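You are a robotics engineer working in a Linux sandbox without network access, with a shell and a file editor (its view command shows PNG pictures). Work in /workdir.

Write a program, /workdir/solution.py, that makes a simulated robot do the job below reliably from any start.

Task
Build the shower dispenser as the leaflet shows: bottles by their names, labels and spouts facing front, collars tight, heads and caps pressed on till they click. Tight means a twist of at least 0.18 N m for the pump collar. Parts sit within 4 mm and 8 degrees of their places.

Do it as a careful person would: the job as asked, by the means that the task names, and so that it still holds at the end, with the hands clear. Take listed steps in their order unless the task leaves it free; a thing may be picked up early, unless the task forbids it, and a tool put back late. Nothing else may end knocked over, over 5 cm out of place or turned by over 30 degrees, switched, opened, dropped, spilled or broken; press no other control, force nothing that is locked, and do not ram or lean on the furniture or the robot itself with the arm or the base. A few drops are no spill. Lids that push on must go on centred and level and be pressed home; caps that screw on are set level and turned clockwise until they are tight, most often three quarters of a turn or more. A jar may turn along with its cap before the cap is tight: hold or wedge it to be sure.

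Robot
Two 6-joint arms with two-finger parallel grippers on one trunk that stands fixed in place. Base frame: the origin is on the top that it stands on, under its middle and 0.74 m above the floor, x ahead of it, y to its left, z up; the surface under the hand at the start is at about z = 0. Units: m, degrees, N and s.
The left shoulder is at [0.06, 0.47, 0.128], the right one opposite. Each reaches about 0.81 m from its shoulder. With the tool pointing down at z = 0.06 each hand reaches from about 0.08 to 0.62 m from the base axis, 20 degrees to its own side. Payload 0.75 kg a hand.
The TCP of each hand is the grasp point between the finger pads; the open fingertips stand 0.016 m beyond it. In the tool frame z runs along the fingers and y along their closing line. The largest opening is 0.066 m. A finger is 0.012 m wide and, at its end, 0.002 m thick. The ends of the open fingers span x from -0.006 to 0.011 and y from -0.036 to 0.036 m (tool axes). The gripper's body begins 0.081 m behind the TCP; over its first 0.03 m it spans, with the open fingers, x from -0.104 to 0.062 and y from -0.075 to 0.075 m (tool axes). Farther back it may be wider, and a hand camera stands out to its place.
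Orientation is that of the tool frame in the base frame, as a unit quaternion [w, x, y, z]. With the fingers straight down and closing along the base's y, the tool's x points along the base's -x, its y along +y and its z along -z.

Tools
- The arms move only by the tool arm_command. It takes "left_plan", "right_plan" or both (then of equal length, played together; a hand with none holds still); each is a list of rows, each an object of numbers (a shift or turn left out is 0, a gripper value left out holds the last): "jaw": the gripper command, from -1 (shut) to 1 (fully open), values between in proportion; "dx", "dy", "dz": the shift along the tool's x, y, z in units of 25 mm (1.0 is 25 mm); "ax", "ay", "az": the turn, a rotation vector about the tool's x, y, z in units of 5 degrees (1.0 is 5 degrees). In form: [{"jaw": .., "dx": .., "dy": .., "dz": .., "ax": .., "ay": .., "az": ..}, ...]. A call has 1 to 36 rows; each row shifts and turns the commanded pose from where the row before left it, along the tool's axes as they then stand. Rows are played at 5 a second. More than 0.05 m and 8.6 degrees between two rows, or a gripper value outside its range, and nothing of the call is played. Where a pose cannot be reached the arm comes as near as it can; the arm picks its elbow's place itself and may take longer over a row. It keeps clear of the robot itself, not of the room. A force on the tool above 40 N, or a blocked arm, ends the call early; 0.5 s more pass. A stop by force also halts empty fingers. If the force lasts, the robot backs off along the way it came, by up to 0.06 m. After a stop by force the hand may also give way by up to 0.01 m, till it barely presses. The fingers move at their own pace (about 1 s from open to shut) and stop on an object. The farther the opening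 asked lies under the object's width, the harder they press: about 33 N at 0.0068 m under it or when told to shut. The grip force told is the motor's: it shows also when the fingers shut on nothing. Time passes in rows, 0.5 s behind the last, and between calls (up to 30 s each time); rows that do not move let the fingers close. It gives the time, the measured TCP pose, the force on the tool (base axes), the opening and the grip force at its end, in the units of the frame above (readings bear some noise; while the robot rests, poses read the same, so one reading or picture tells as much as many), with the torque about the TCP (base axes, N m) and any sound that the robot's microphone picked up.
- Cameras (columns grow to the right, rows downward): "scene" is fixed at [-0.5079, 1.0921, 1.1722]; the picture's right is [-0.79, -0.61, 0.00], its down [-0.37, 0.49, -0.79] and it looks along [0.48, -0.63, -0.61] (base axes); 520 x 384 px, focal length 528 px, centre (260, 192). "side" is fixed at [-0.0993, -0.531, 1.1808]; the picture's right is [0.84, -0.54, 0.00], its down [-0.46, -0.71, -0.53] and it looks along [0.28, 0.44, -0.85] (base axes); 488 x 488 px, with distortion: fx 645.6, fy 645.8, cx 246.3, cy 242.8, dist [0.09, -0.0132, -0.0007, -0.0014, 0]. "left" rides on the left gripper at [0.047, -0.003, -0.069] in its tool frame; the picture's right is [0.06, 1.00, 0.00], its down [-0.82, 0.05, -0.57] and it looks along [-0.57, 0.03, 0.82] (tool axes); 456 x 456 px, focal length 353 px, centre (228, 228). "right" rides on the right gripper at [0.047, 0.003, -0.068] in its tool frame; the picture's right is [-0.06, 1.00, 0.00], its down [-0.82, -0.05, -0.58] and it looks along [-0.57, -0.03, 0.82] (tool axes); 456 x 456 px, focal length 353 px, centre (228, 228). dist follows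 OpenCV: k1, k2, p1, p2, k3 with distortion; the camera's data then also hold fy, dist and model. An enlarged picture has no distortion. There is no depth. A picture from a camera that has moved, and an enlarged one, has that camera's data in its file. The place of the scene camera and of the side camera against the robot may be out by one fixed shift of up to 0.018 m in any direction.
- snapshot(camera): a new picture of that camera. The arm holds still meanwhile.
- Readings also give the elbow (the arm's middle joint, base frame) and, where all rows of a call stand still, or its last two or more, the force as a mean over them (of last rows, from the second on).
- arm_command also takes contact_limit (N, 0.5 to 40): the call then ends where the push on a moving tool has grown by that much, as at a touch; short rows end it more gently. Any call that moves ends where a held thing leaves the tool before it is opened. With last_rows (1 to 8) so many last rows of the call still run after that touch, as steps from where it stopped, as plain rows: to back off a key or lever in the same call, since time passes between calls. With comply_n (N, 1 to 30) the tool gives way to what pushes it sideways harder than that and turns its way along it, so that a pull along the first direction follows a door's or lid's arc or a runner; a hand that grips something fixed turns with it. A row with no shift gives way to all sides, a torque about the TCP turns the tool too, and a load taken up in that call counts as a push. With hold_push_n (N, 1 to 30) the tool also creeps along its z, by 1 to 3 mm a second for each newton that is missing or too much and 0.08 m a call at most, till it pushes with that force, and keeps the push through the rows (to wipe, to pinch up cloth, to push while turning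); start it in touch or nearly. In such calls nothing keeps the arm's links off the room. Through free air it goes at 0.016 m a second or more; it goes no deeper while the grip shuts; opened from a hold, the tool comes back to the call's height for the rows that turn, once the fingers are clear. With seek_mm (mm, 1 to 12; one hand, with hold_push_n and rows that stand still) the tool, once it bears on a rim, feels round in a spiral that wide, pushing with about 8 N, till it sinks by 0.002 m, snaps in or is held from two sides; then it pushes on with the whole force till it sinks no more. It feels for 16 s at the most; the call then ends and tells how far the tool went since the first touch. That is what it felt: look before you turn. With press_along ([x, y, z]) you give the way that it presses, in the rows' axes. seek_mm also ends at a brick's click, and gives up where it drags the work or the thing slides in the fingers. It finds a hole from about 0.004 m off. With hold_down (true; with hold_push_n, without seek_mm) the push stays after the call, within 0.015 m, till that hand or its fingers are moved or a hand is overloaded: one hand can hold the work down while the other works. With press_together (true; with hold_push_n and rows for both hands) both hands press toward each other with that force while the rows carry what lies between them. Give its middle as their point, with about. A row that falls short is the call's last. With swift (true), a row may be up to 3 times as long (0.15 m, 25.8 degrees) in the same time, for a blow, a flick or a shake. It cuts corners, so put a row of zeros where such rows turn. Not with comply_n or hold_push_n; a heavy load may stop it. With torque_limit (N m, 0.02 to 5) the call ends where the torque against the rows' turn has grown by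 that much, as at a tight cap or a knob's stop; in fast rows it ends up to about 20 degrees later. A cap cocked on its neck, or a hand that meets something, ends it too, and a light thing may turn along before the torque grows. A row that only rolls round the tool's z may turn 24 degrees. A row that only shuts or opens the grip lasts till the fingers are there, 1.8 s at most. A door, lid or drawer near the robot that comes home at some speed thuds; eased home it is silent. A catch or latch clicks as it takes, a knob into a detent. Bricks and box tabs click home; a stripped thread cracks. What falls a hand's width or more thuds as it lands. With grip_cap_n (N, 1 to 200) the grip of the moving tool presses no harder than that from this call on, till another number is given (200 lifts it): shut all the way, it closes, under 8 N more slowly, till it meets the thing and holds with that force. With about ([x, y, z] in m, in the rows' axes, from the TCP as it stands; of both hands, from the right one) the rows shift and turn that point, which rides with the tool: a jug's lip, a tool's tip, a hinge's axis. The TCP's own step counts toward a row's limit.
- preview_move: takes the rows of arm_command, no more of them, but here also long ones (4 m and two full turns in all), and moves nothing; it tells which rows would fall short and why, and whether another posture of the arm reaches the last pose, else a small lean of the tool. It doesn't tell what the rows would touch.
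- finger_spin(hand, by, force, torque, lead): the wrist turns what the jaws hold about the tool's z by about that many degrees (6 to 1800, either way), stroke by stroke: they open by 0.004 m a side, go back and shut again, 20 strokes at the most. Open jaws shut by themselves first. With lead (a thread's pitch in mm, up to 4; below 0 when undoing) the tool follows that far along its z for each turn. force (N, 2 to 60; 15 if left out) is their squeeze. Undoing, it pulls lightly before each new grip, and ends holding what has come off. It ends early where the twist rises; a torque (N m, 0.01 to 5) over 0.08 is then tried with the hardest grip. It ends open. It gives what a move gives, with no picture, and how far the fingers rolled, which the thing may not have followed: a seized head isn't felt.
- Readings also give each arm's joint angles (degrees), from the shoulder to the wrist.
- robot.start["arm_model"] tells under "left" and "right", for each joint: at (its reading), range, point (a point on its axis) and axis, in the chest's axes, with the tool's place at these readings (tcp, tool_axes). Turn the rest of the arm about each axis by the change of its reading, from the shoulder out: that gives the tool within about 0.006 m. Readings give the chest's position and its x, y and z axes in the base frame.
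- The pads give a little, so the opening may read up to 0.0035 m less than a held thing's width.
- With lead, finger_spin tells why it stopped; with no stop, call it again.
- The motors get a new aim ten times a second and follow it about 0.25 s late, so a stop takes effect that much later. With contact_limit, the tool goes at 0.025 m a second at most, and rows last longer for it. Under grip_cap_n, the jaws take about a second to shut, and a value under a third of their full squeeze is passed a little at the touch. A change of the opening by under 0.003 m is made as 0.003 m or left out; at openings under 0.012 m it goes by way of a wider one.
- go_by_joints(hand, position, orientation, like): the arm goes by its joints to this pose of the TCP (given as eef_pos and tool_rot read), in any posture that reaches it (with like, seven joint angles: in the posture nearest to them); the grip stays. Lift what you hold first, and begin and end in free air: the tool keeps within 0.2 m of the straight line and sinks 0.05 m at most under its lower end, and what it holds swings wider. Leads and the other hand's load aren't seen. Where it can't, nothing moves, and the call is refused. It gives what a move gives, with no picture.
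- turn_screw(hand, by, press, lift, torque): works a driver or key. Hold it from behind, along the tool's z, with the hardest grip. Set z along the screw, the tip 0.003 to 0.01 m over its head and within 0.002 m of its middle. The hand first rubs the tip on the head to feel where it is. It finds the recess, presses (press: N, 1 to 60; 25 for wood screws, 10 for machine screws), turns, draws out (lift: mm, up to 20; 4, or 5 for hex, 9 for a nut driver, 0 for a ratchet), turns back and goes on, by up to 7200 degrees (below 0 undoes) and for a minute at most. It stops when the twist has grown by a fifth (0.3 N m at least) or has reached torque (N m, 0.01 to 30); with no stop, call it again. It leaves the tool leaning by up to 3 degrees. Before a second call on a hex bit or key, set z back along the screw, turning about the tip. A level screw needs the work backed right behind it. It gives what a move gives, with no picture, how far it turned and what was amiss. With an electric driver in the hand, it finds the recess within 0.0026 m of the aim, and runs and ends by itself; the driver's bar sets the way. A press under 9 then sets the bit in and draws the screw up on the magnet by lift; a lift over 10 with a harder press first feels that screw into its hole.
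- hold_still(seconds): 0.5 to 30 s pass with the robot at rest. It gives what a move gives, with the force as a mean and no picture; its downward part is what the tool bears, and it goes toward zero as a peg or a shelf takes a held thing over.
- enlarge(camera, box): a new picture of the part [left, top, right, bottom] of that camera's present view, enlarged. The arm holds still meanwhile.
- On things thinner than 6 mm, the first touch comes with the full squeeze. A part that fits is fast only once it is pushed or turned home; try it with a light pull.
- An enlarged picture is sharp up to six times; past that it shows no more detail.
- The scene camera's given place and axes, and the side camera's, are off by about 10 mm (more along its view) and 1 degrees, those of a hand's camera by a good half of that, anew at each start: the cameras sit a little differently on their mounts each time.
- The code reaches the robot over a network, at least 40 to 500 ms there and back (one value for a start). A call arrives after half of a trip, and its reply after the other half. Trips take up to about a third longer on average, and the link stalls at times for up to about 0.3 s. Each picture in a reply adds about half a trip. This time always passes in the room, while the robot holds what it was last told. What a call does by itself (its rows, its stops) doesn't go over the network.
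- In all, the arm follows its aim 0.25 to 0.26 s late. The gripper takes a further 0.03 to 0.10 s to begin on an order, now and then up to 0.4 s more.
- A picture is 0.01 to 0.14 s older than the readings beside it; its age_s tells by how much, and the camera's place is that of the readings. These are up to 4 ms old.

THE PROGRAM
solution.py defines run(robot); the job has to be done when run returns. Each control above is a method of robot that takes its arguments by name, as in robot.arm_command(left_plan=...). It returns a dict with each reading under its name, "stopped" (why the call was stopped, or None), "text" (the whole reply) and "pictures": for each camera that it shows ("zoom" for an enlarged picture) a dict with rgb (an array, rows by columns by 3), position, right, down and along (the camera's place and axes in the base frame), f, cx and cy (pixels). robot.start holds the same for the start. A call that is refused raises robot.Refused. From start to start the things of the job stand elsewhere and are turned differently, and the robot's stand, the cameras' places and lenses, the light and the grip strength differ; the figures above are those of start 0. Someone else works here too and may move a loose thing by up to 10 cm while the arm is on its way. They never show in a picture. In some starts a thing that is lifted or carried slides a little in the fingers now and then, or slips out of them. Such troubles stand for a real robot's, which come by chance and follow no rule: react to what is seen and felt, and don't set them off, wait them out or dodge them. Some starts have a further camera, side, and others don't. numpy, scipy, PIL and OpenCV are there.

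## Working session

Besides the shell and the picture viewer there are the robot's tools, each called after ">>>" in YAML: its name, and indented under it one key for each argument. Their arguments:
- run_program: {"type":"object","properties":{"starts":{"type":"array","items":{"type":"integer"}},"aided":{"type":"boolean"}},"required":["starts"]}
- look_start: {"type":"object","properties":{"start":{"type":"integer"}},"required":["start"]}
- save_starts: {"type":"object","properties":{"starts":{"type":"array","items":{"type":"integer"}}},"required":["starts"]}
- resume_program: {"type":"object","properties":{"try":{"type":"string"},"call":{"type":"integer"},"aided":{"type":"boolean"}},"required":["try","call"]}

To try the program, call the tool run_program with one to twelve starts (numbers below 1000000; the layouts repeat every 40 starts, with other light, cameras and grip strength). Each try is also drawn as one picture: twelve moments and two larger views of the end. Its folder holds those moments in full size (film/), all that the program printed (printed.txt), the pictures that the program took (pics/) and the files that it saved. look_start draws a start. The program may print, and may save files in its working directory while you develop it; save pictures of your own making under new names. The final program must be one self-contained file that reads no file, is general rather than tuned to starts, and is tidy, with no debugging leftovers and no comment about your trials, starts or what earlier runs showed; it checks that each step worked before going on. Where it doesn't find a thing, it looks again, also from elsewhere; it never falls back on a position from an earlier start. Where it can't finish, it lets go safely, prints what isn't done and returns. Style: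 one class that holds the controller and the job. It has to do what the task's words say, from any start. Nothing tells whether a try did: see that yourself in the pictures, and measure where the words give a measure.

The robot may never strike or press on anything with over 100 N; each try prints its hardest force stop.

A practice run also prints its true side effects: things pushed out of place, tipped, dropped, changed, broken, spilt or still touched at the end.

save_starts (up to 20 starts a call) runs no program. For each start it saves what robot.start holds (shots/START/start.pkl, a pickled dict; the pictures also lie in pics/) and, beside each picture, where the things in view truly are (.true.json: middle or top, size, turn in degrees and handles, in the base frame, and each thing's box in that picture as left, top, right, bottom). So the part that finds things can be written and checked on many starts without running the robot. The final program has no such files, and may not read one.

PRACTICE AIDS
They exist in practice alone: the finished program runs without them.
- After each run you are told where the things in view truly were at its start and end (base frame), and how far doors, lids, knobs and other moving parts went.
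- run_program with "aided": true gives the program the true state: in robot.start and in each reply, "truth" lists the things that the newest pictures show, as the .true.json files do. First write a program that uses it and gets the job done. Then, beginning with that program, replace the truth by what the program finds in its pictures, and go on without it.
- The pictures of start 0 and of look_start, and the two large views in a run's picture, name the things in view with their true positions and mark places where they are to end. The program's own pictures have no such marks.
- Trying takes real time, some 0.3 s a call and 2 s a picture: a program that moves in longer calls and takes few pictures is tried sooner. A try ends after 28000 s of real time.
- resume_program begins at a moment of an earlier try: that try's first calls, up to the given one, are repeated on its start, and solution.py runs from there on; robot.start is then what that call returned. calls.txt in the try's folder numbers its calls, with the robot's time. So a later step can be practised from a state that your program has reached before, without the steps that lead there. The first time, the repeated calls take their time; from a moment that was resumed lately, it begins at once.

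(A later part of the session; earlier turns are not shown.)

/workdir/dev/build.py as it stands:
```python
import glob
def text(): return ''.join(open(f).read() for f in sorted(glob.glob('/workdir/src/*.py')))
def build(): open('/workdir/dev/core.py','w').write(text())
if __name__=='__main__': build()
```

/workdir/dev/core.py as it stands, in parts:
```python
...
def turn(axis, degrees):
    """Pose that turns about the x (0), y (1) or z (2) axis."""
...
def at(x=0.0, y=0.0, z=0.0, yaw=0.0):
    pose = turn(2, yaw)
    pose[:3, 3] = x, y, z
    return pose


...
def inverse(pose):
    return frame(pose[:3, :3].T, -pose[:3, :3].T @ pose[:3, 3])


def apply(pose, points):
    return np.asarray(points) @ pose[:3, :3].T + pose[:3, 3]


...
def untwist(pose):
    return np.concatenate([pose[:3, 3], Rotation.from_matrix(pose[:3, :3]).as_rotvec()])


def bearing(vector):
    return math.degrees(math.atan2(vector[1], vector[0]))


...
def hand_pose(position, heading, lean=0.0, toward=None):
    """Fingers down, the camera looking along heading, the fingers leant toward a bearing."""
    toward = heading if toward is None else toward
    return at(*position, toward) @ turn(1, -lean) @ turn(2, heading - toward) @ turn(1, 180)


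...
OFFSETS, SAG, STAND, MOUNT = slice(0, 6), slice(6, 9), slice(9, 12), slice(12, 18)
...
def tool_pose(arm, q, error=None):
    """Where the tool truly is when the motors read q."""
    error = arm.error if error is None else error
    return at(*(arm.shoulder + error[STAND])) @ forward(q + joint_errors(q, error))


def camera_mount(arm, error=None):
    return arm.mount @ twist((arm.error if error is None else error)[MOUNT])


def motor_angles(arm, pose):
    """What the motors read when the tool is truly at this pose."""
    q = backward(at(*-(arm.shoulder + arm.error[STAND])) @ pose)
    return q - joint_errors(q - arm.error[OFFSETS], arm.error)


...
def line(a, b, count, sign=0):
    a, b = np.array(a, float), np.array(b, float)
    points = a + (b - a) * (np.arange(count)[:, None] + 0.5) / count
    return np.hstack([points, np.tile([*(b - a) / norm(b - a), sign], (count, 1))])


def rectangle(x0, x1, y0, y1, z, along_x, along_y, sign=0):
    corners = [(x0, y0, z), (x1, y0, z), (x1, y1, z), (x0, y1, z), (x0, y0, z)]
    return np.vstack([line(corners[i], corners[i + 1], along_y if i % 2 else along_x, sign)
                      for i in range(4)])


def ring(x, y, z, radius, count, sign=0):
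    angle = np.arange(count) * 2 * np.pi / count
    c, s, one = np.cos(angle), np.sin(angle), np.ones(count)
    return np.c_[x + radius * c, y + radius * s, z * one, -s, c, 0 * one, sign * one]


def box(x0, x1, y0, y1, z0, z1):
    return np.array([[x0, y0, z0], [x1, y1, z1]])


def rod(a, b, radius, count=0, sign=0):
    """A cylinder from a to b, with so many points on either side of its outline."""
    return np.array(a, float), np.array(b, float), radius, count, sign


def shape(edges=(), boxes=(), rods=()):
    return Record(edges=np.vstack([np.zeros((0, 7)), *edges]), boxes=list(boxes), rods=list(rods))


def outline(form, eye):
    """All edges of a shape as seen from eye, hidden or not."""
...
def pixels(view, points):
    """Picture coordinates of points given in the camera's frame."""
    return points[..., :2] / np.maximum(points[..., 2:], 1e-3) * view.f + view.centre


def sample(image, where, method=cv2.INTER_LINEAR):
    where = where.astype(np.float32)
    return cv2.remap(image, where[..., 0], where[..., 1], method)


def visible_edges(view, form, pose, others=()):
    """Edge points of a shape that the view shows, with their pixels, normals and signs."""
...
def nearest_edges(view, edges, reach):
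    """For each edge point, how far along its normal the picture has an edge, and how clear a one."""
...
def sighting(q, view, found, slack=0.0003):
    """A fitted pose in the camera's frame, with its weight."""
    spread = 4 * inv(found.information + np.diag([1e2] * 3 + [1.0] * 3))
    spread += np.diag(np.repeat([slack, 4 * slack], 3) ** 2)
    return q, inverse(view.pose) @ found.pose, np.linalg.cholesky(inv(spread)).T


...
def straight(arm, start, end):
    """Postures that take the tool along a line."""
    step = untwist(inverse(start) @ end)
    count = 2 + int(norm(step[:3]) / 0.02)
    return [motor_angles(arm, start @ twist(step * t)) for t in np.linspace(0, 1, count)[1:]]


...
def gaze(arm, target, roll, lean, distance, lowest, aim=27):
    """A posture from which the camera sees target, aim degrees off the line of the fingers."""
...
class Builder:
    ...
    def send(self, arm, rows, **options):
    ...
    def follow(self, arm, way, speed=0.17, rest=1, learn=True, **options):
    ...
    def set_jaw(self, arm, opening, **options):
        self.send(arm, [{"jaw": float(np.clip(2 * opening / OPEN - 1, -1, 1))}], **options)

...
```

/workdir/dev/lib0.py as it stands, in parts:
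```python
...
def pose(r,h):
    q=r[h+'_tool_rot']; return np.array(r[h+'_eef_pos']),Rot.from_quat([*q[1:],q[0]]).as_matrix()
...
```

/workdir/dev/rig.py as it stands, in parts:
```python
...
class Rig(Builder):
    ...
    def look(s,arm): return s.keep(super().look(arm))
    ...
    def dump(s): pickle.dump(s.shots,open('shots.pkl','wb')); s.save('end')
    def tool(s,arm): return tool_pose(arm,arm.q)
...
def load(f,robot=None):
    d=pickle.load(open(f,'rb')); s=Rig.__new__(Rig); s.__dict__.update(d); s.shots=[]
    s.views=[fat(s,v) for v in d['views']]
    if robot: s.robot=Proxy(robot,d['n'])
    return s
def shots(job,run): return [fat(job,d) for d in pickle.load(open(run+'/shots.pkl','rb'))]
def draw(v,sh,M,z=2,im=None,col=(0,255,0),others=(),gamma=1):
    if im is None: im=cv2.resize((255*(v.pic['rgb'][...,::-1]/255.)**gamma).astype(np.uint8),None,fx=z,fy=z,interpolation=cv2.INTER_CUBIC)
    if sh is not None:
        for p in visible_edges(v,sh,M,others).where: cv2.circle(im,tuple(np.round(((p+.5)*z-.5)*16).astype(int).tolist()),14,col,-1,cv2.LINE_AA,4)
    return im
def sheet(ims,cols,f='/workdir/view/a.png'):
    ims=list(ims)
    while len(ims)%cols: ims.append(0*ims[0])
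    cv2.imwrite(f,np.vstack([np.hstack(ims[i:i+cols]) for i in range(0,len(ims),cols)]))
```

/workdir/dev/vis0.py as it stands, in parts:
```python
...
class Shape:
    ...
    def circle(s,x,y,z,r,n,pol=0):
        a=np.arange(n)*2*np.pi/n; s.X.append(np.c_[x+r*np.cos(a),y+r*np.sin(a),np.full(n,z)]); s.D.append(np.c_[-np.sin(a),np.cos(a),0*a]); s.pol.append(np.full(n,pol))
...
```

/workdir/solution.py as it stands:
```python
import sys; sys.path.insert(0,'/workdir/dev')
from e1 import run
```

View /workdir/view/a.png

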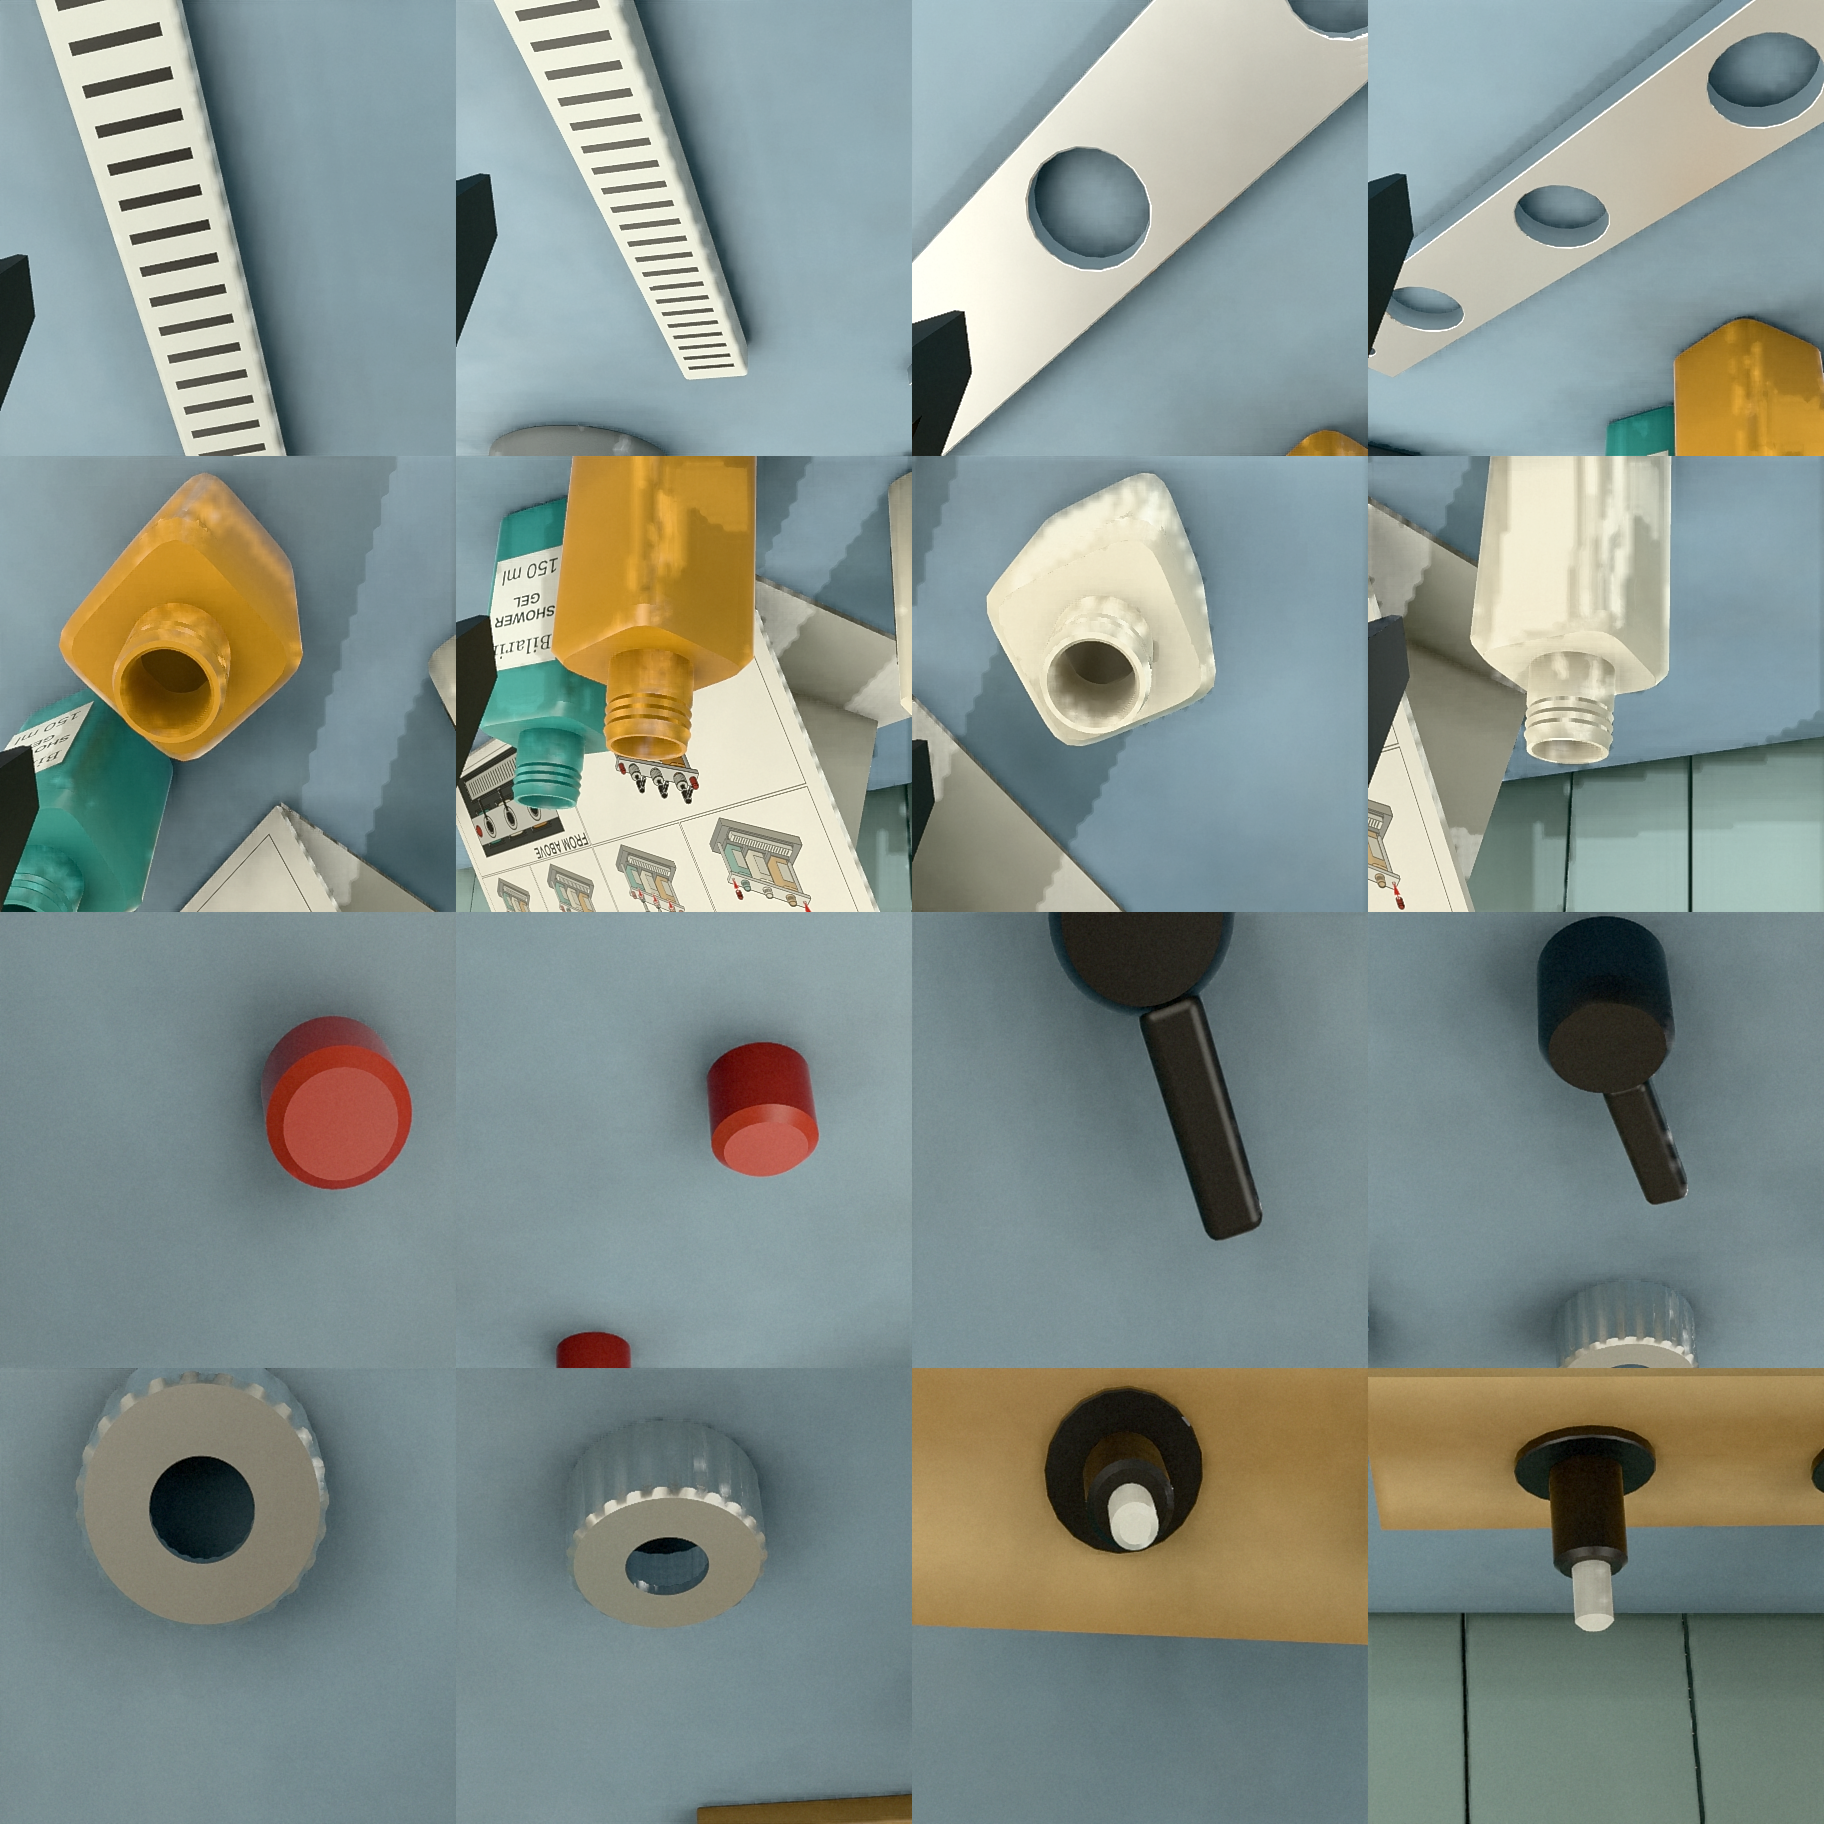

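```bash
cd /workdir/dev; cat > pf.py <<'E'
from rig import *
from scipy.optimize import least_squares
def pfit(V,mk,p,pose,reaches=(12,8,5,3,3),yaw=True,freez=False):
    x=np.r_[np.zeros(4),p]; P=lambda x:pose@at(x[0]*1e-3,x[1]*1e-3,x[3]*1e-3*freez,x[2]*yaw)
    for reach in reaches:
        obs=[]
        for v in V:
            e=visible_edges(v,mk(*x[4:]*1e-3),P(x))
            if len(e.points)==0: continue
            g,c=nearest_edges(v,e,reach if v.f>500 else max(2,reach/2)); obs.append((v,e.index,e.where+e.normal*g[:,None],e.normal,c))
        def res(x):
            f=mk(*x[4:]*1e-3); R=[]
            for v,ix,uv,n,c in obs:
                rel=inverse(v.pose)@P(x); r=((pixels(v,apply(rel,outline(f,inverse(rel)[:3,3])[ix,:3]))-uv)*n).sum(1); s=reach*.3
                R.append(np.sign(r)*s*np.sqrt(np.log1p((r/s)**2))*np.sqrt(c))
            return np.r_[np.concatenate(R),(x[4:]-p)*.1,x[:4]*.001]
        x=least_squares(res,x,max_nfev=10,diff_step=None).x
    print(x[4:].round(2),(P(x)[:3,3]*1e3).round(1),round(bearing(P(x)[:,0]),1)); return mk(*x[4:]*1e-3),P(x)
def seed(v,u,z,yaw=0):
    d=v.pose[:3,:3]@np.r_[(np.array(u)-v.centre)/v.f,1]; p=v.pose[:3,3]+d*(z-v.pose[2,3])/d[2]; return at(p[0],p[1],0,yaw)
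E
cat > c1.py <<'E'
from pf import *
run='../runs/009_start1'; j=load(run+'/end.ck'); A=shots(j,run)
for a in j.arms: print(a.error[:9].round(2),a.error[STAND]*1e3,a.error[MOUNT]*U)
print(j.base[:3,3])
S=lambda n:[v for v in A if v.tag.startswith(n)]
ims=[]
def show(V,f,P): ims.extend(draw(v,f,P,z=1,gamma=.8) for v in V if 'zoom' in v.tag)
V=S('lock cap'); f,P=pfit(V,lambda r,rt,h:shape([ring(0,0,.016,rt,24),ring(0,0,h,r,24),ring(0,0,0,r,24)],[],[rod((0,0,0),(0,0,h),r,6)]),[9,7,14],seed(V[1],(340,211),.016),yaw=False,freez=True); show(V,f,P)
V=S('pump collar'); f,P=pfit(V,lambda rt,rh:shape([ring(0,0,.016,rt,24,1),ring(0,0,.016,rh,24,-1)]),[14.8,6.5],seed(V[1],(202,141),.016),yaw=False,freez=True); show(V,f,P)
V=S('pump head'); f,P=pfit(V,lambda r,rt,h,w,l,z1,z0:shape([ring(0,0,.018,rt,24),ring(0,0,h,r,24,-1),ring(0,0,0,r,24,-1),rectangle(.011,l,-w,w,z1,12,4,-1),rectangle(.011,l,-w,w,z0,12,4,-1)],[box(.01,l,-w,w,z0,z1)],[rod((0,0,0),(0,0,h),r,6)]),[10.5,9,16.5,3.2,40,16,12],seed(V[3],(240,136),.018,-112),reaches=(25,15,8,5,3,3),freez=True); show(V,f,P)
V=S('soap pump'); f,P=pfit(V,lambda rf,z0,z1,rb,z2,rs,z3:shape([ring(0,0,z0,rf,24,-1),ring(0,0,z1,rf,24,-1),ring(0,0,z2,rb,16,-1),ring(0,0,z3,rs,16,1)],[],[rod((0,0,z0),(0,0,z1),rf),rod((0,0,z1),(0,0,z2),rb,12,-1),rod((0,0,z2),(0,0,z3),rs,8,1)]),[11.5,108,110,5.5,127,3,137],seed(V[1],(222,160),.137),yaw=False); show(V,f,P)
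V=S('lock bar'); f,P=pfit(V+j.views[:6],lambda w,l,r,rs,y:shape([rectangle(-l,l,-w,w,.008,60,8,1)]+[ring(x,0,.008,r,24,-1) for x in(-.072,0,.072)]+[ring(x,0,.008,rs,12,-1) for x in(-y,y)]),[20,124,13,4,113],seed(V[1],(177,208),.008,-102),freez=True); show(V,f,P); d=P[:3,3]-[.198,.236,0]; d[2]=0
V=S('drip'); mk=lambda w,l:shape([rectangle(-l,l,-w,w,.014,40,6,1),rectangle(-l,l,-w,w,0,40,6,1)],[box(-l,l,-w,w,0,.014)])
f,P=pfit(V+j.views[:6],mk,[13,95],at(*d)@at(.051,.223,0,-77),freez=True); show(V,f,P)
xs=np.arange(-.1,.1,.0002)
for v in(V[0],V[3]):
    pr=sample(v.rgb,pixels(v,apply(inverse(v.pose)@P,np.c_[xs,0*xs,0*xs+.014]))[None])[0,:,0]; print((xs[1:][np.diff((pr>170)*1)!=0]*1e3).round(1))
def bottle(r,ri,w,c,h):
    return shape([ring(0,0,.112,ri,24),ring(0,0,.112,r,24)]+[line(apply(turn(2,a),(w,-w+c,z)),apply(turn(2,a),(w,w-c,z)),10) for a in(0,90,180,270) for z in(0.0,h)],[box(-w,w,-w+c,w-c,0,h),box(-w+c,w-c,-w,w,0,h)],[rod((0,0,h),(0,0,.112),r,10)]+[rod((x*(w-c),y*(w-c),0),(x*(w-c),y*(w-c),h),c,20) for x in(-1,1) for y in(-1,1)])
V=S('shampoo'); f,P=pfit(V,bottle,[11,9,23,6,85],at(*d)@at(.304,.199,0,89)); show(V,f,P)
V=S('cond'); f,P=pfit(V,bottle,[11,9,23,6,85],at(*d)@at(.401,.252,0,-5)); show(V,f,P)
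sheet(ims,4)
E
python c1.py
```

```text
[ 1.26 -0.4   0.07 -4.11  3.28 -1.91  0.09 -0.02  0.15] [-0.0008  0.0013 -2.5721] [ -1.4449  -1.4267 -13.9336   0.2759   0.3735  -0.2115]
[-0.09  0.27 -0.31  0.06 -0.55  0.41  0.02  0.1   0.07] [-15.9005  -3.6007  -3.0003] [-1.5525  0.9833  5.2346 -0.6423  0.2964  0.4739]
[ 0.2371 -0.1033  0.    ]
[ 8.91  7.   13.89] [  56.8 -159.7   -2.9] 0.0
[15.09  6.67] [ 233.8 -463.7   -3.7] 0.0
[10.45 10.25 16.81  4.03 39.81 21.99 10.26] [ 167.5 -380.6   -5.1] -120.8
[ 11.52 106.27 106.22   5.49 126.53   3.11 132.75] [ 372.5 -417.6    0. ] 0.0
[ 20.13 125.04  13.59   4.12 113.73] [186.2 233.9  -4.6] -102.2
[12.67 92.75] [ 39.1 219.5  -2.6] -77.0
[-66.6 -61.8 -59.4 -53.8 -51.4 -45.8 -43.4 -37.8 -35.4 -30.  -27.4 -22.  -19.6 -14.  -11.6  -6.2  -3.6   1.8   4.4   9.8  12.4  17.8  20.2  25.8  28.4  33.8  36.2  41.6  44.2  49.6  52.   57.6  60.   65.6  68.   73.4
  76.   81.4  84.   92.4]
[-82.8 -81.2 -78.8 -73.4 -71.  -65.6 -63.2 -57.8 -55.2 -50.  -47.6 -42.2 -39.8 -34.4 -31.8 -26.6 -24.2 -19.  -16.4 -11.2  -8.6  -3.4  -1.    4.2   6.8  12.   14.6  19.6  22.2  27.4  30.   34.8  37.4  42.4  45.   50.2
  52.8  57.8  60.4  65.4  68.2  73.   75.6  83.4]
[11.07 10.24 22.97 11.78 86.56] [290.9 197.1   0. ] 90.9
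[10.62 10.38 22.79  9.13 84.35] [388.8 249.6   0. ] -10.9
```

View /workdir/view/a.png

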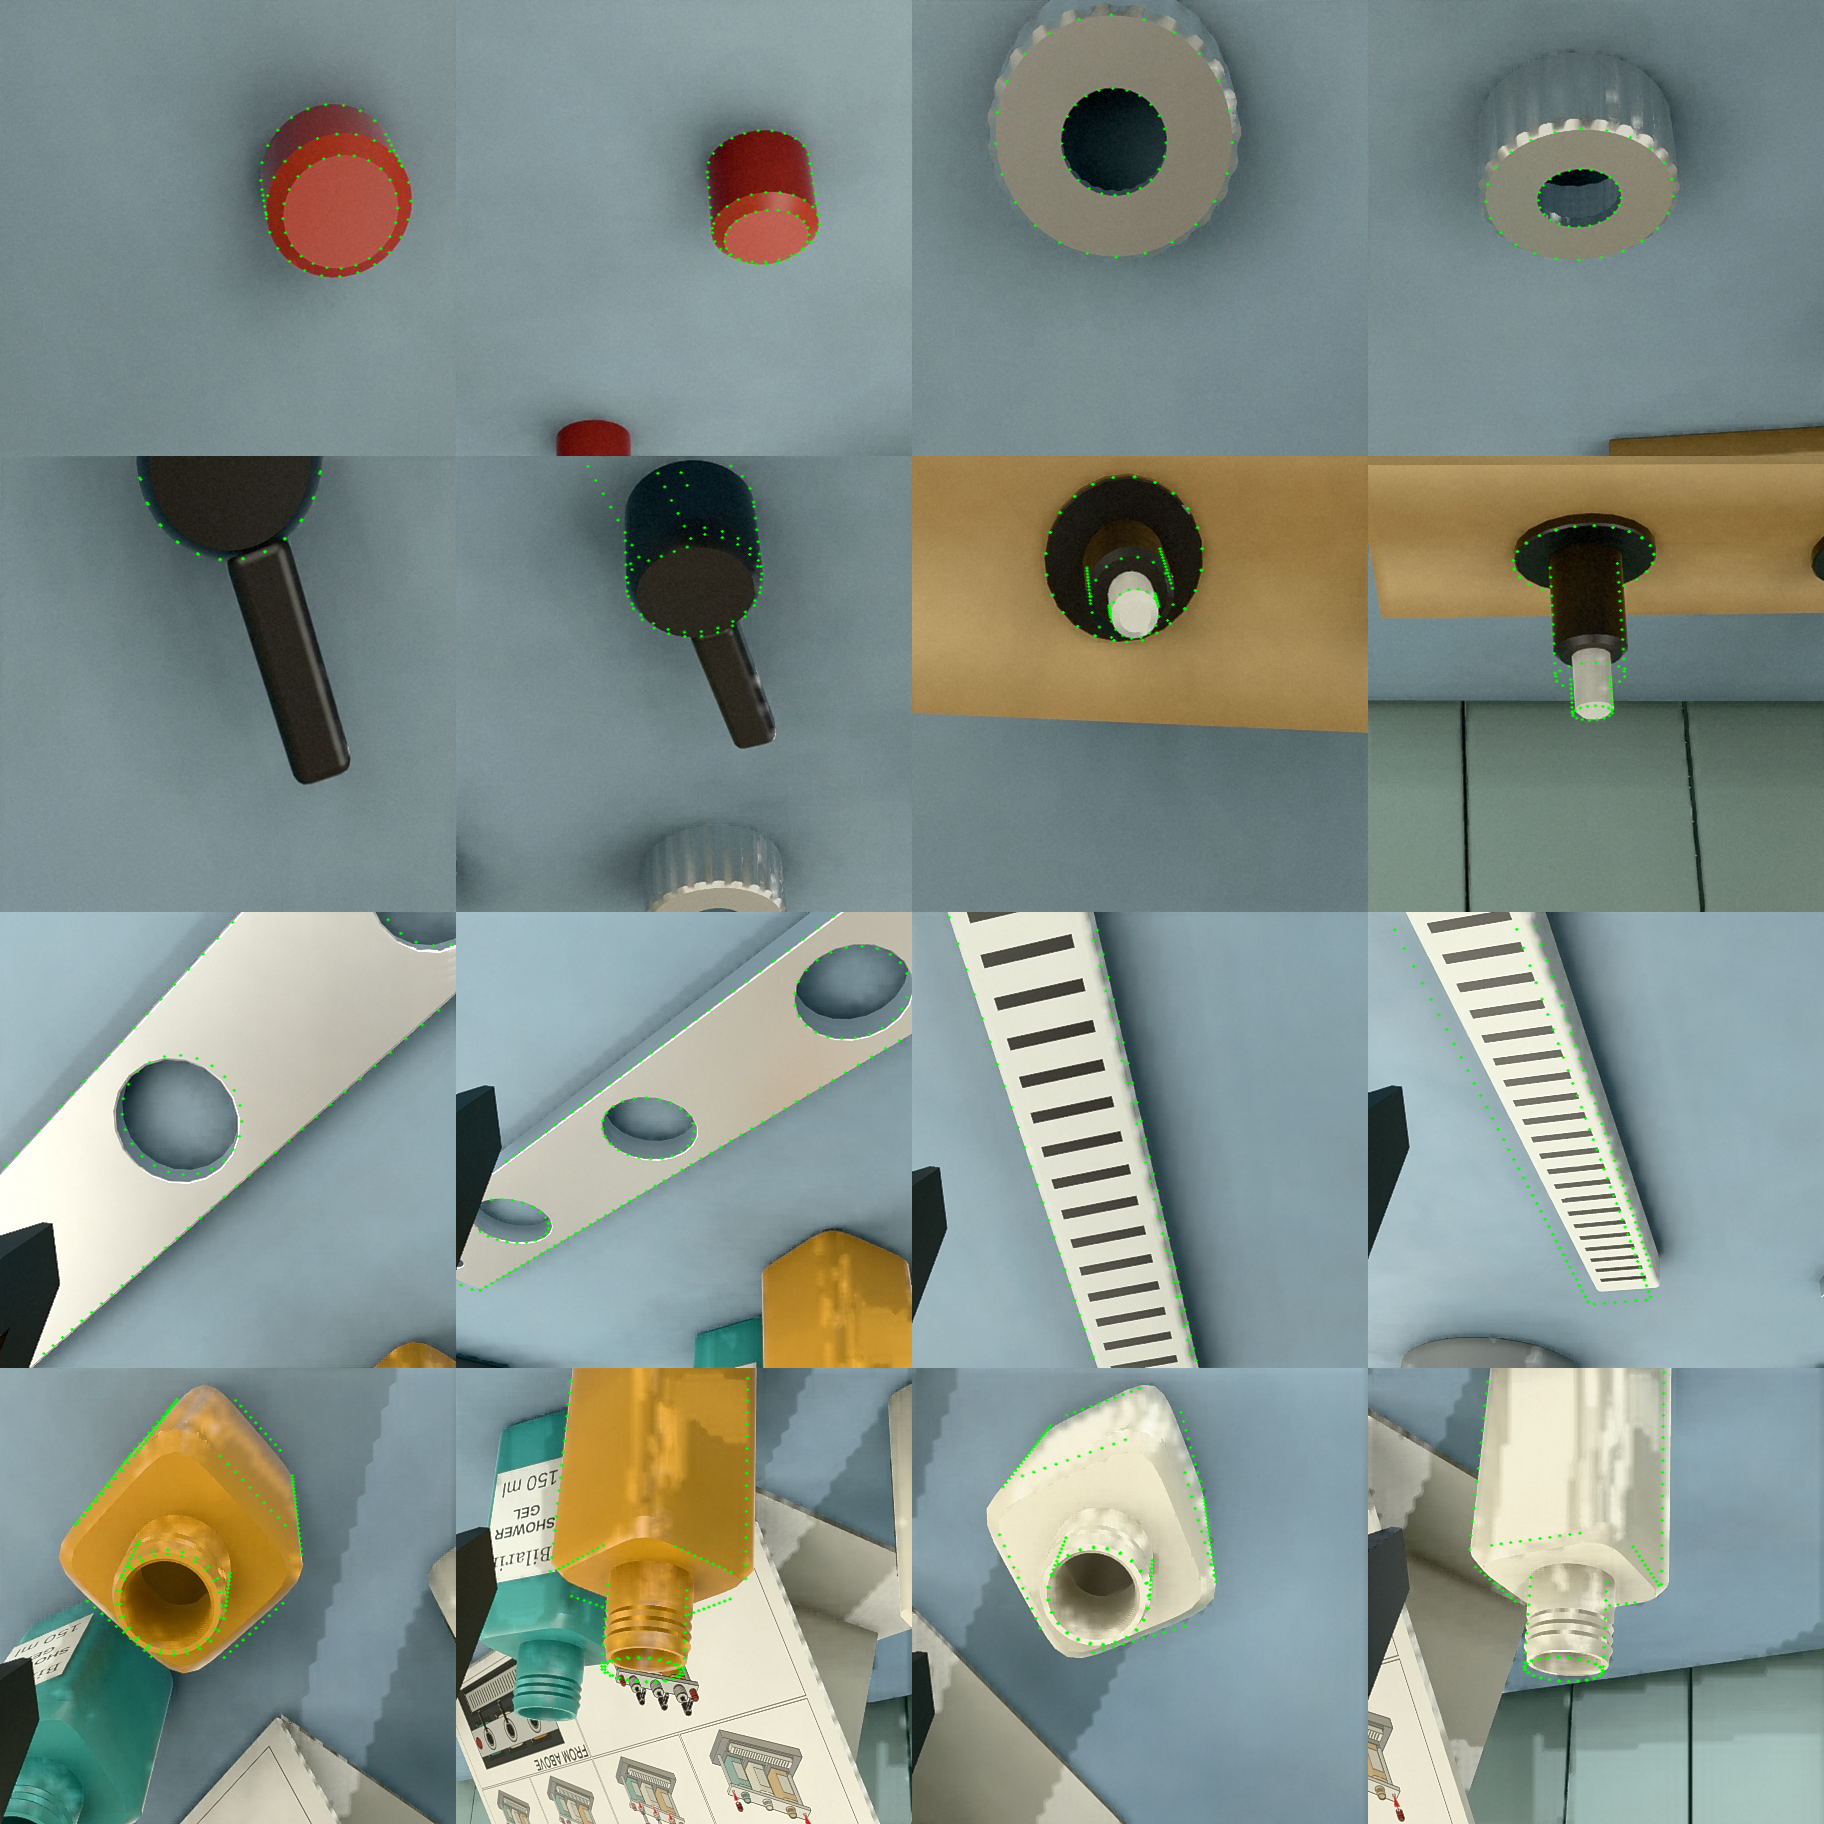

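```bash
cd /workdir/dev; cat > c2.py <<'E'
from pf import *
run='../runs/009_start1'; j=load(run+'/end.ck'); A=j.views
ims=[]
for v in A:
    eye=apply(inverse(j.base),v.pose[:3,3]); n=len(visible_edges(v,BASE,j.base).points)
    if n>130:
        c=np.array([-.06,np.sign(eye[1])*.125,.01]); u=pixels(v,apply(inverse(v.pose)@j.base,c)).astype(int)
        if (u>30).all() and (u<426).all() and v.free[u[1],u[0]] and abs(eye[1])>.19:
            print(v.arm.name,eye.round(2)); im=draw(v,BASE,j.base,z=7,gamma=.6); ims.append(im[7*(u[1]-30):7*(u[1]+30),7*(u[0]-30):7*(u[0]+30)])
sheet(ims[:6],3)
E
python c2.py
```

```text
left [-0.13  0.47  0.38]
left [-0.2   0.45  0.38]
left [-0.16  0.31  0.38]
left [-0.07  0.33  0.38]
left [-0.1   0.3   0.27]
right [-0.13 -0.25  0.36]
right [-0.15 -0.29  0.26]
right [-0.04 -0.2   0.32]
```

View /workdir/view/a.png

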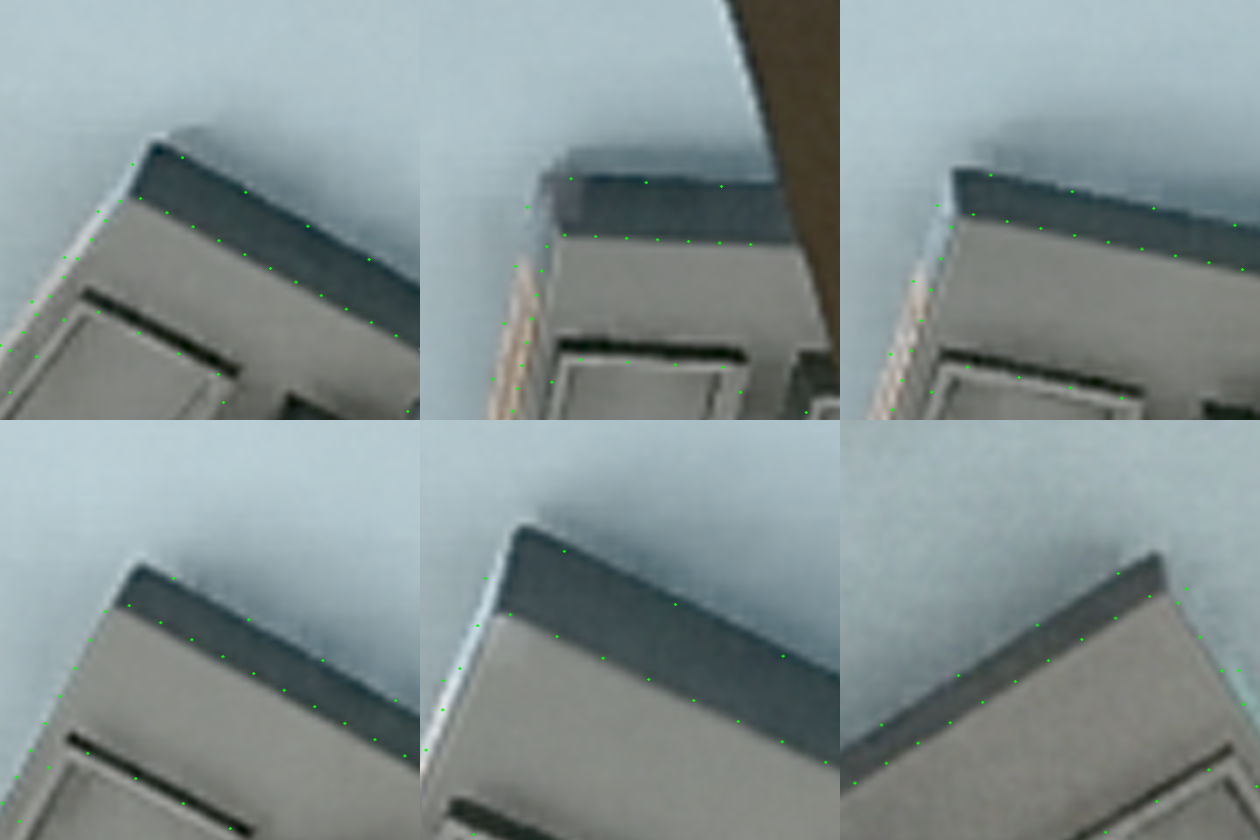

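```bash
cd /workdir/dev; cat > c3.py <<'E'
from pf import *
run='../runs/009_start1'; j=load(run+'/end.ck'); A=shots(j,run)
BAR=shape([rectangle(-.124,.124,-.02,.02,.008,60,8,1)]+[ring(x,0,.008,.0135,24,-1) for x in(-.072,0,.072)]+[ring(x,0,.008,.0042,12,-1) for x in(-.113,.113)])
GRID=shape([rectangle(-.095,.095,-.013,.013,z,40,6,1) for z in(0,.014)],[box(-.095,.095,-.013,.013,0,.014)])
arm=j.arms[0]; V=[v for v in A if v.arm is arm and 'zoom' not in v.tag]
LM=[(BASE,j.base),(BAR,at(.1862,.2339,-.003,-102.2)),(GRID,at(.0391,.2195,-.003,-77))]; S=[]
for v in V:
    for k,(f,P) in enumerate(LM):
        if len(visible_edges(v,f,P).points)<(110 if k<2 else 90): continue
        r=fit([v],f,P,(.01,)*3+(2,)*3,(12,8,6,4,3,2,2))
        if r.quality>.6: S.append((k,v,sighting(v.q,v,r),r.quality))
def res(x,rob=True):
    e=x[:18]*ERROR_SPREAD; m=camera_mount(arm,e); R=[arm.sightings[0][2]@untwist(m@arm.sightings[0][1])]
    for k,v,(q,seen,W),_ in S:
        P=LM[k][1]@(at(*x[14+4*k:17+4*k]*.01,x[17+4*k]) if k else np.eye(4)); R.append(W@untwist(inverse(P)@tool_pose(arm,q,e)@m@seen))
    R=np.array(R)
    return np.r_[(R/(1+(R**2).sum(1,keepdims=True)/25)**.25).ravel(),x[:18]] if rob else R
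x0=np.r_[arm.error/ERROR_SPREAD,np.zeros(8)]; x=least_squares(res,x0).x
for (k,v,s,ql),a,b in zip(S,res(x0,0)[1:],res(x,0)[1:]): print(k,v.tag[:8],v.q.round(0),'%.2f %.1f %.1f'%(ql,norm(a),norm(b)))
for e in(arm.error,x[:18]*ERROR_SPREAD): print(e[:9].round(2),e[STAND]*1e3,e[MOUNT]*U)
print(x[18:])
E
python c3.py
```

```text
1  [-25. -31. 106.   0. 106.   0.] 0.98 6.2 1.7
0  [-62. -32. 105.   1. 107.  -1.] 0.83 1.6 2.0
1  [-62. -32. 105.   1. 107.  -1.] 0.99 3.4 1.4
2  [-62. -32. 105.   1. 107.  -1.] 0.70 32.1 25.4
0  [-95. -30. 106.   0. 107.   0.] 0.81 1.6 2.0
1  [-95. -30. 106.   0. 107.   0.] 1.00 1.8 1.3
2  [-95. -30. 106.   0. 107.   0.] 0.95 3.3 9.0
0  [-84.  -5.  82.  -0. 103.   1.] 0.81 0.8 1.5
1  [-84.  -5.  82.  -0. 103.   1.] 1.00 3.5 1.7
0  [-65.  -5.  81.   0. 103.  -0.] 0.90 2.1 2.1
1  [-65.  -5.  81.   0. 103.  -0.] 0.99 3.7 1.0
0  [ -79.   32.   42.    3.   77. -156.] 0.93 1.8 3.1
0  [-85.  30.  49.   3.  86. -91.] 0.78 2.0 2.2
0  [-72.  32.  42.   0. 101.   0.] 0.88 1.6 3.2
0  [-72. -13. 108.   0.  59.   0.] 0.85 2.8 5.0
0  [-61.  30.  46.  -3.  87.  92.] 0.71 1.9 2.6
0  [-67.  21.  57.  -4.  68. 161.] 0.77 1.3 2.4
1  [-42.  -9.  85.  -1. 103.   0.] 1.00 5.0 1.2
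2 drip gri [-94. -14. 134.   6.  59.   1.] 0.98 4.7 7.3
0 drip gri [-91. -52. 157.   4.  51.   4.] 0.68 15.0 7.2
2 drip gri [-91. -52. 157.   4.  51.   4.] 0.95 15.5 2.5
0 lock bar [-60. -44. 154.   5.  47.   2.] 0.70 7.4 3.6
1 lock bar [-60. -44. 154.   5.  47.   2.] 0.99 4.8 3.5
[ 1.26 -0.4   0.07 -4.11  3.28 -1.91  0.09 -0.02  0.15] [-0.0008  0.0013 -2.5721] [ -1.4449  -1.4267 -13.9336   0.2759   0.3735  -0.2115]
[ 1.27 -0.67 -0.   -3.89  3.2  -1.82  0.22  0.17 -0.37] [-2.1687  0.4781 -3.4717] [ -1.3984  -0.8795 -13.5416   0.2742   0.3773  -0.2068]
[ 0.0352 -0.1031 -0.0374  0.098   0.6052 -0.0426 -0.6836  0.0546]
```

```bash
cd /workdir/dev; cat > c4.py <<'E'
from pf import *
run='../runs/009_start1'; j=load(run+'/end.ck'); A=shots(j,run)
S=lambda n:[v for v in A if v.tag.startswith(n)]
def side(v,P,z0,z1,w,yaw=None):
    s=(z1-z0)/700; yaw=bearing(P[:3,3]-v.pose[:3,3])+90 if yaw is None else yaw
    xs=np.arange(-w,w,s); zs=z1-np.arange(700)*s; X=np.stack([np.tile(xs,(700,1)),np.zeros((700,len(xs))),np.tile(zs[:,None],(1,len(xs)))],-1)*1e-3
    im=sample(draw(v,None,None,z=1,gamma=.7),pixels(v,apply(inverse(v.pose)@at(*P[:3,3],yaw),X)))
    for z in range(z0,z1,5):
        y=int((z1-z)/s); cv2.line(im,(0,y),(25,y),(0,0,255)); cv2.putText(im,str(z),(27,y+4),0,.4,(0,0,255))
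        for x in range(-w,w,5): cv2.circle(im,(int((x+w)/s),y),1,(0,0,255) if x else (255,0,0),-1)
    return im
ims=[side(S('shampoo')[3],at(.2909,.1971,-.003),70,120,30),side(S('soap')[3],at(.3725,-.4176,-.003),100,145,15),side(S('pump head')[3],at(.1675,-.3806,-.003),-15,35,20)]
cv2.imwrite('../view/a.png',np.hstack(ims))
V=S('pump head'); f,P=pfit(V,lambda r,rt,h,w,l,z1,z0:shape([ring(0,0,.018,rt,24),ring(0,0,h,r,24,-1),ring(0,0,0,r,24,-1),rectangle(.011,l,-w,w,z1,12,4,-1),rectangle(.011,l,-w,w,z0,12,4,-1)],[box(.01,l,-w,w,z0,z1)],[rod((0,0,0),(0,0,h),r,6)]),[10.5,9,16.5,3.2,40,16,12],seed(V[3],(240,136),.015,144)@at(z=-.003),reaches=(15,8,5,3,3),freez=True)
E
python c4.py
```

```text
[10.45  9.03 15.13  3.77 42.1  17.79 12.36] [ 167.5 -380.5   -3.8] 147.1
```

View /workdir/view/a.png

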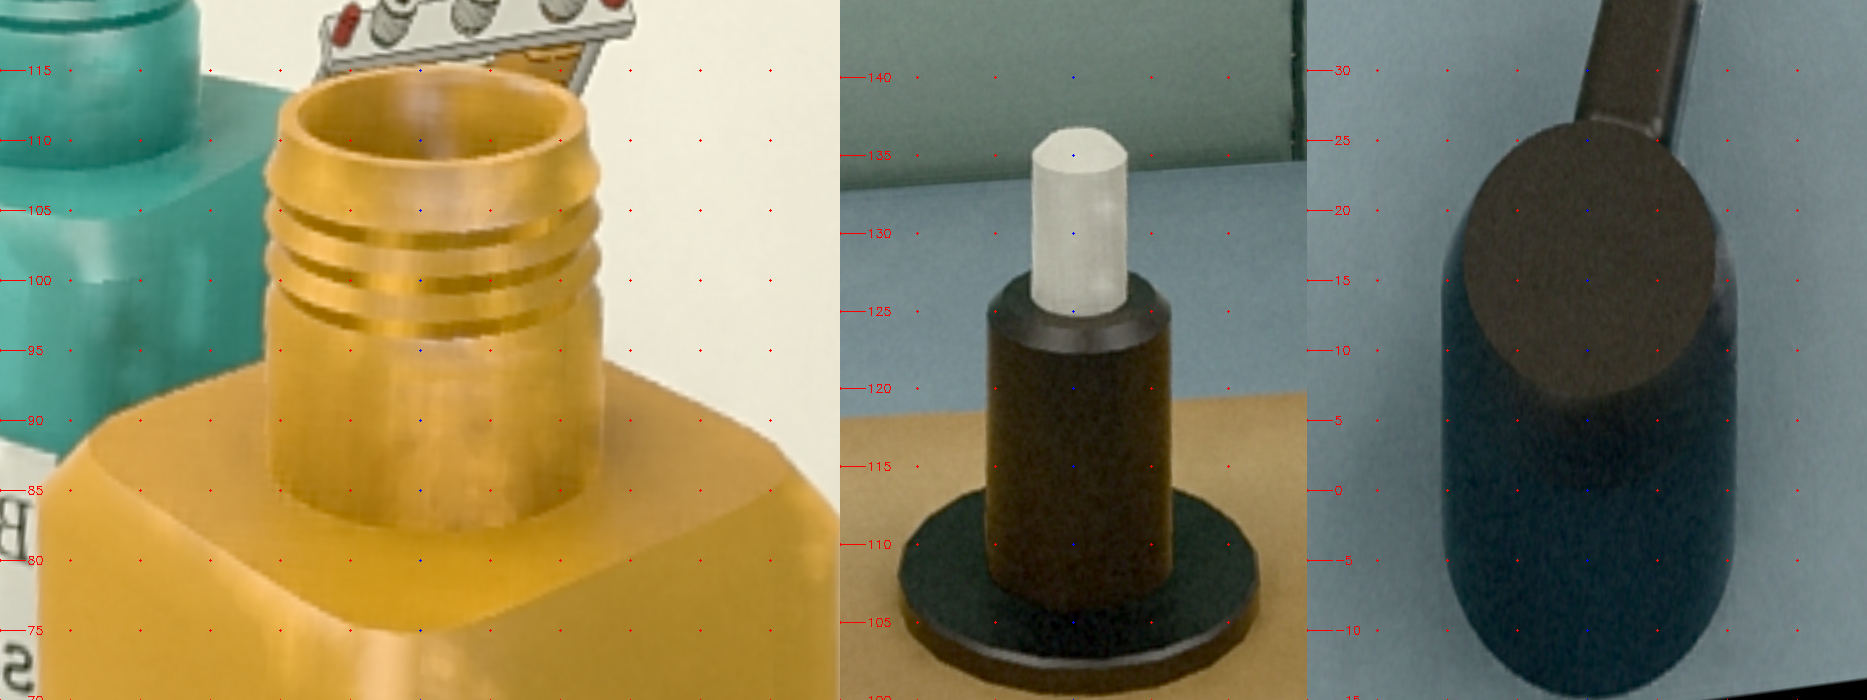

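```bash
cd /workdir/dev; cat > e2.py <<'E'
from rig import *
def run(robot):
    j=load('/workdir/runs/009_start1/cal.ck',robot); L,arm=j.arms; h=arm.name; D=[]
    def rec(tag): 
        r=j.reading; D.append((tag,arm.command.copy(),arm.q.copy(),np.r_[r.get(h+'_mean force',r[h+'_ft_force']),r[h+'_ft_torque']]))
    try:
        q0=gaze(arm,j.base[:3,3]+[-.02,0,.02],0,10,.28,.18); j.follow(arm,[q0])
        for k in range(6):
            for s in(1,-1):
                j.follow(arm,[q0+4*s*np.eye(6)[k]],rest=0); j.follow(arm,[q0],speed=.04,rest=2); j.tag='play'; j.look(arm); rec('free')
        j.set_jaw(arm,0.0)
        P=hand_pose(apply(j.base,(0,0,.016+.0163+.01)),bearing(j.base[:3,3]-arm.shoulder))
        j.follow(arm,[motor_angles(arm,at(z=.14)@P)]); j.show(arm,'hover',at(z=.14)@P)
        for z in(.1,.06,.03,.015,0):
            j.follow(arm,straight(arm,j.tool(arm),at(z=z)@P),rest=2); j.show(arm,'down',at(z=z)@P); rec('free')
        j.tag='press'; j.look(arm)
        for z in(-.008,-.012,-.016,-.02,-.025,-.03,-.035):
            j.follow(arm,[motor_angles(arm,at(z=z)@P)],rest=3,learn=False); j.show(arm,'press %g'%z,P); rec('press'); j.look(arm)
        j.follow(arm,[motor_angles(arm,at(z=.02)@P)],rest=3); j.show(arm,'up',P); rec('free')
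        j.follow(arm,[motor_angles(arm,P)],rest=3); j.show(arm,'down',P); rec('free')
        j.follow(arm,[motor_angles(arm,at(z=-.03)@P)],rest=3,learn=False,contact_limit=6); j.show(arm,'contact',P); print(j.reading['text'])
        j.send(arm,[{'dz':0.}]*3); j.show(arm,'still',P)
        j.send(arm,[{'dz':-.4}]*3+[{'dz':0.}]*2); j.show(arm,'up30',P)
        j.send(arm,[{'dz':.4}]*2+[{'dz':0.}]*2); j.show(arm,'down20',P)
        j.send(arm,[{'dz':0.}]*20,hold_push_n=15); j.show(arm,'push15',P); print(j.reading['text'][-400:])
        j.send(arm,[{'dz':0.}]*3); j.show(arm,'still',P)
        j.send(arm,[{'dz':-.4}]*3+[{'dz':0.}]*2); j.show(arm,'up30',P)
    finally: j.dump(); pickle.dump(D,open('D.pkl','wb'))
E
sed -i 's/e1/e2/' ../solution.py; sed -n 62,66p ../runs/009_start1/calls.txt
```

```text
62 112.8 s arm_command
63 112.8 s snapshot
64 114.7 s arm_command
65 119.2 s arm_command
66 119.2 s snapshot
```

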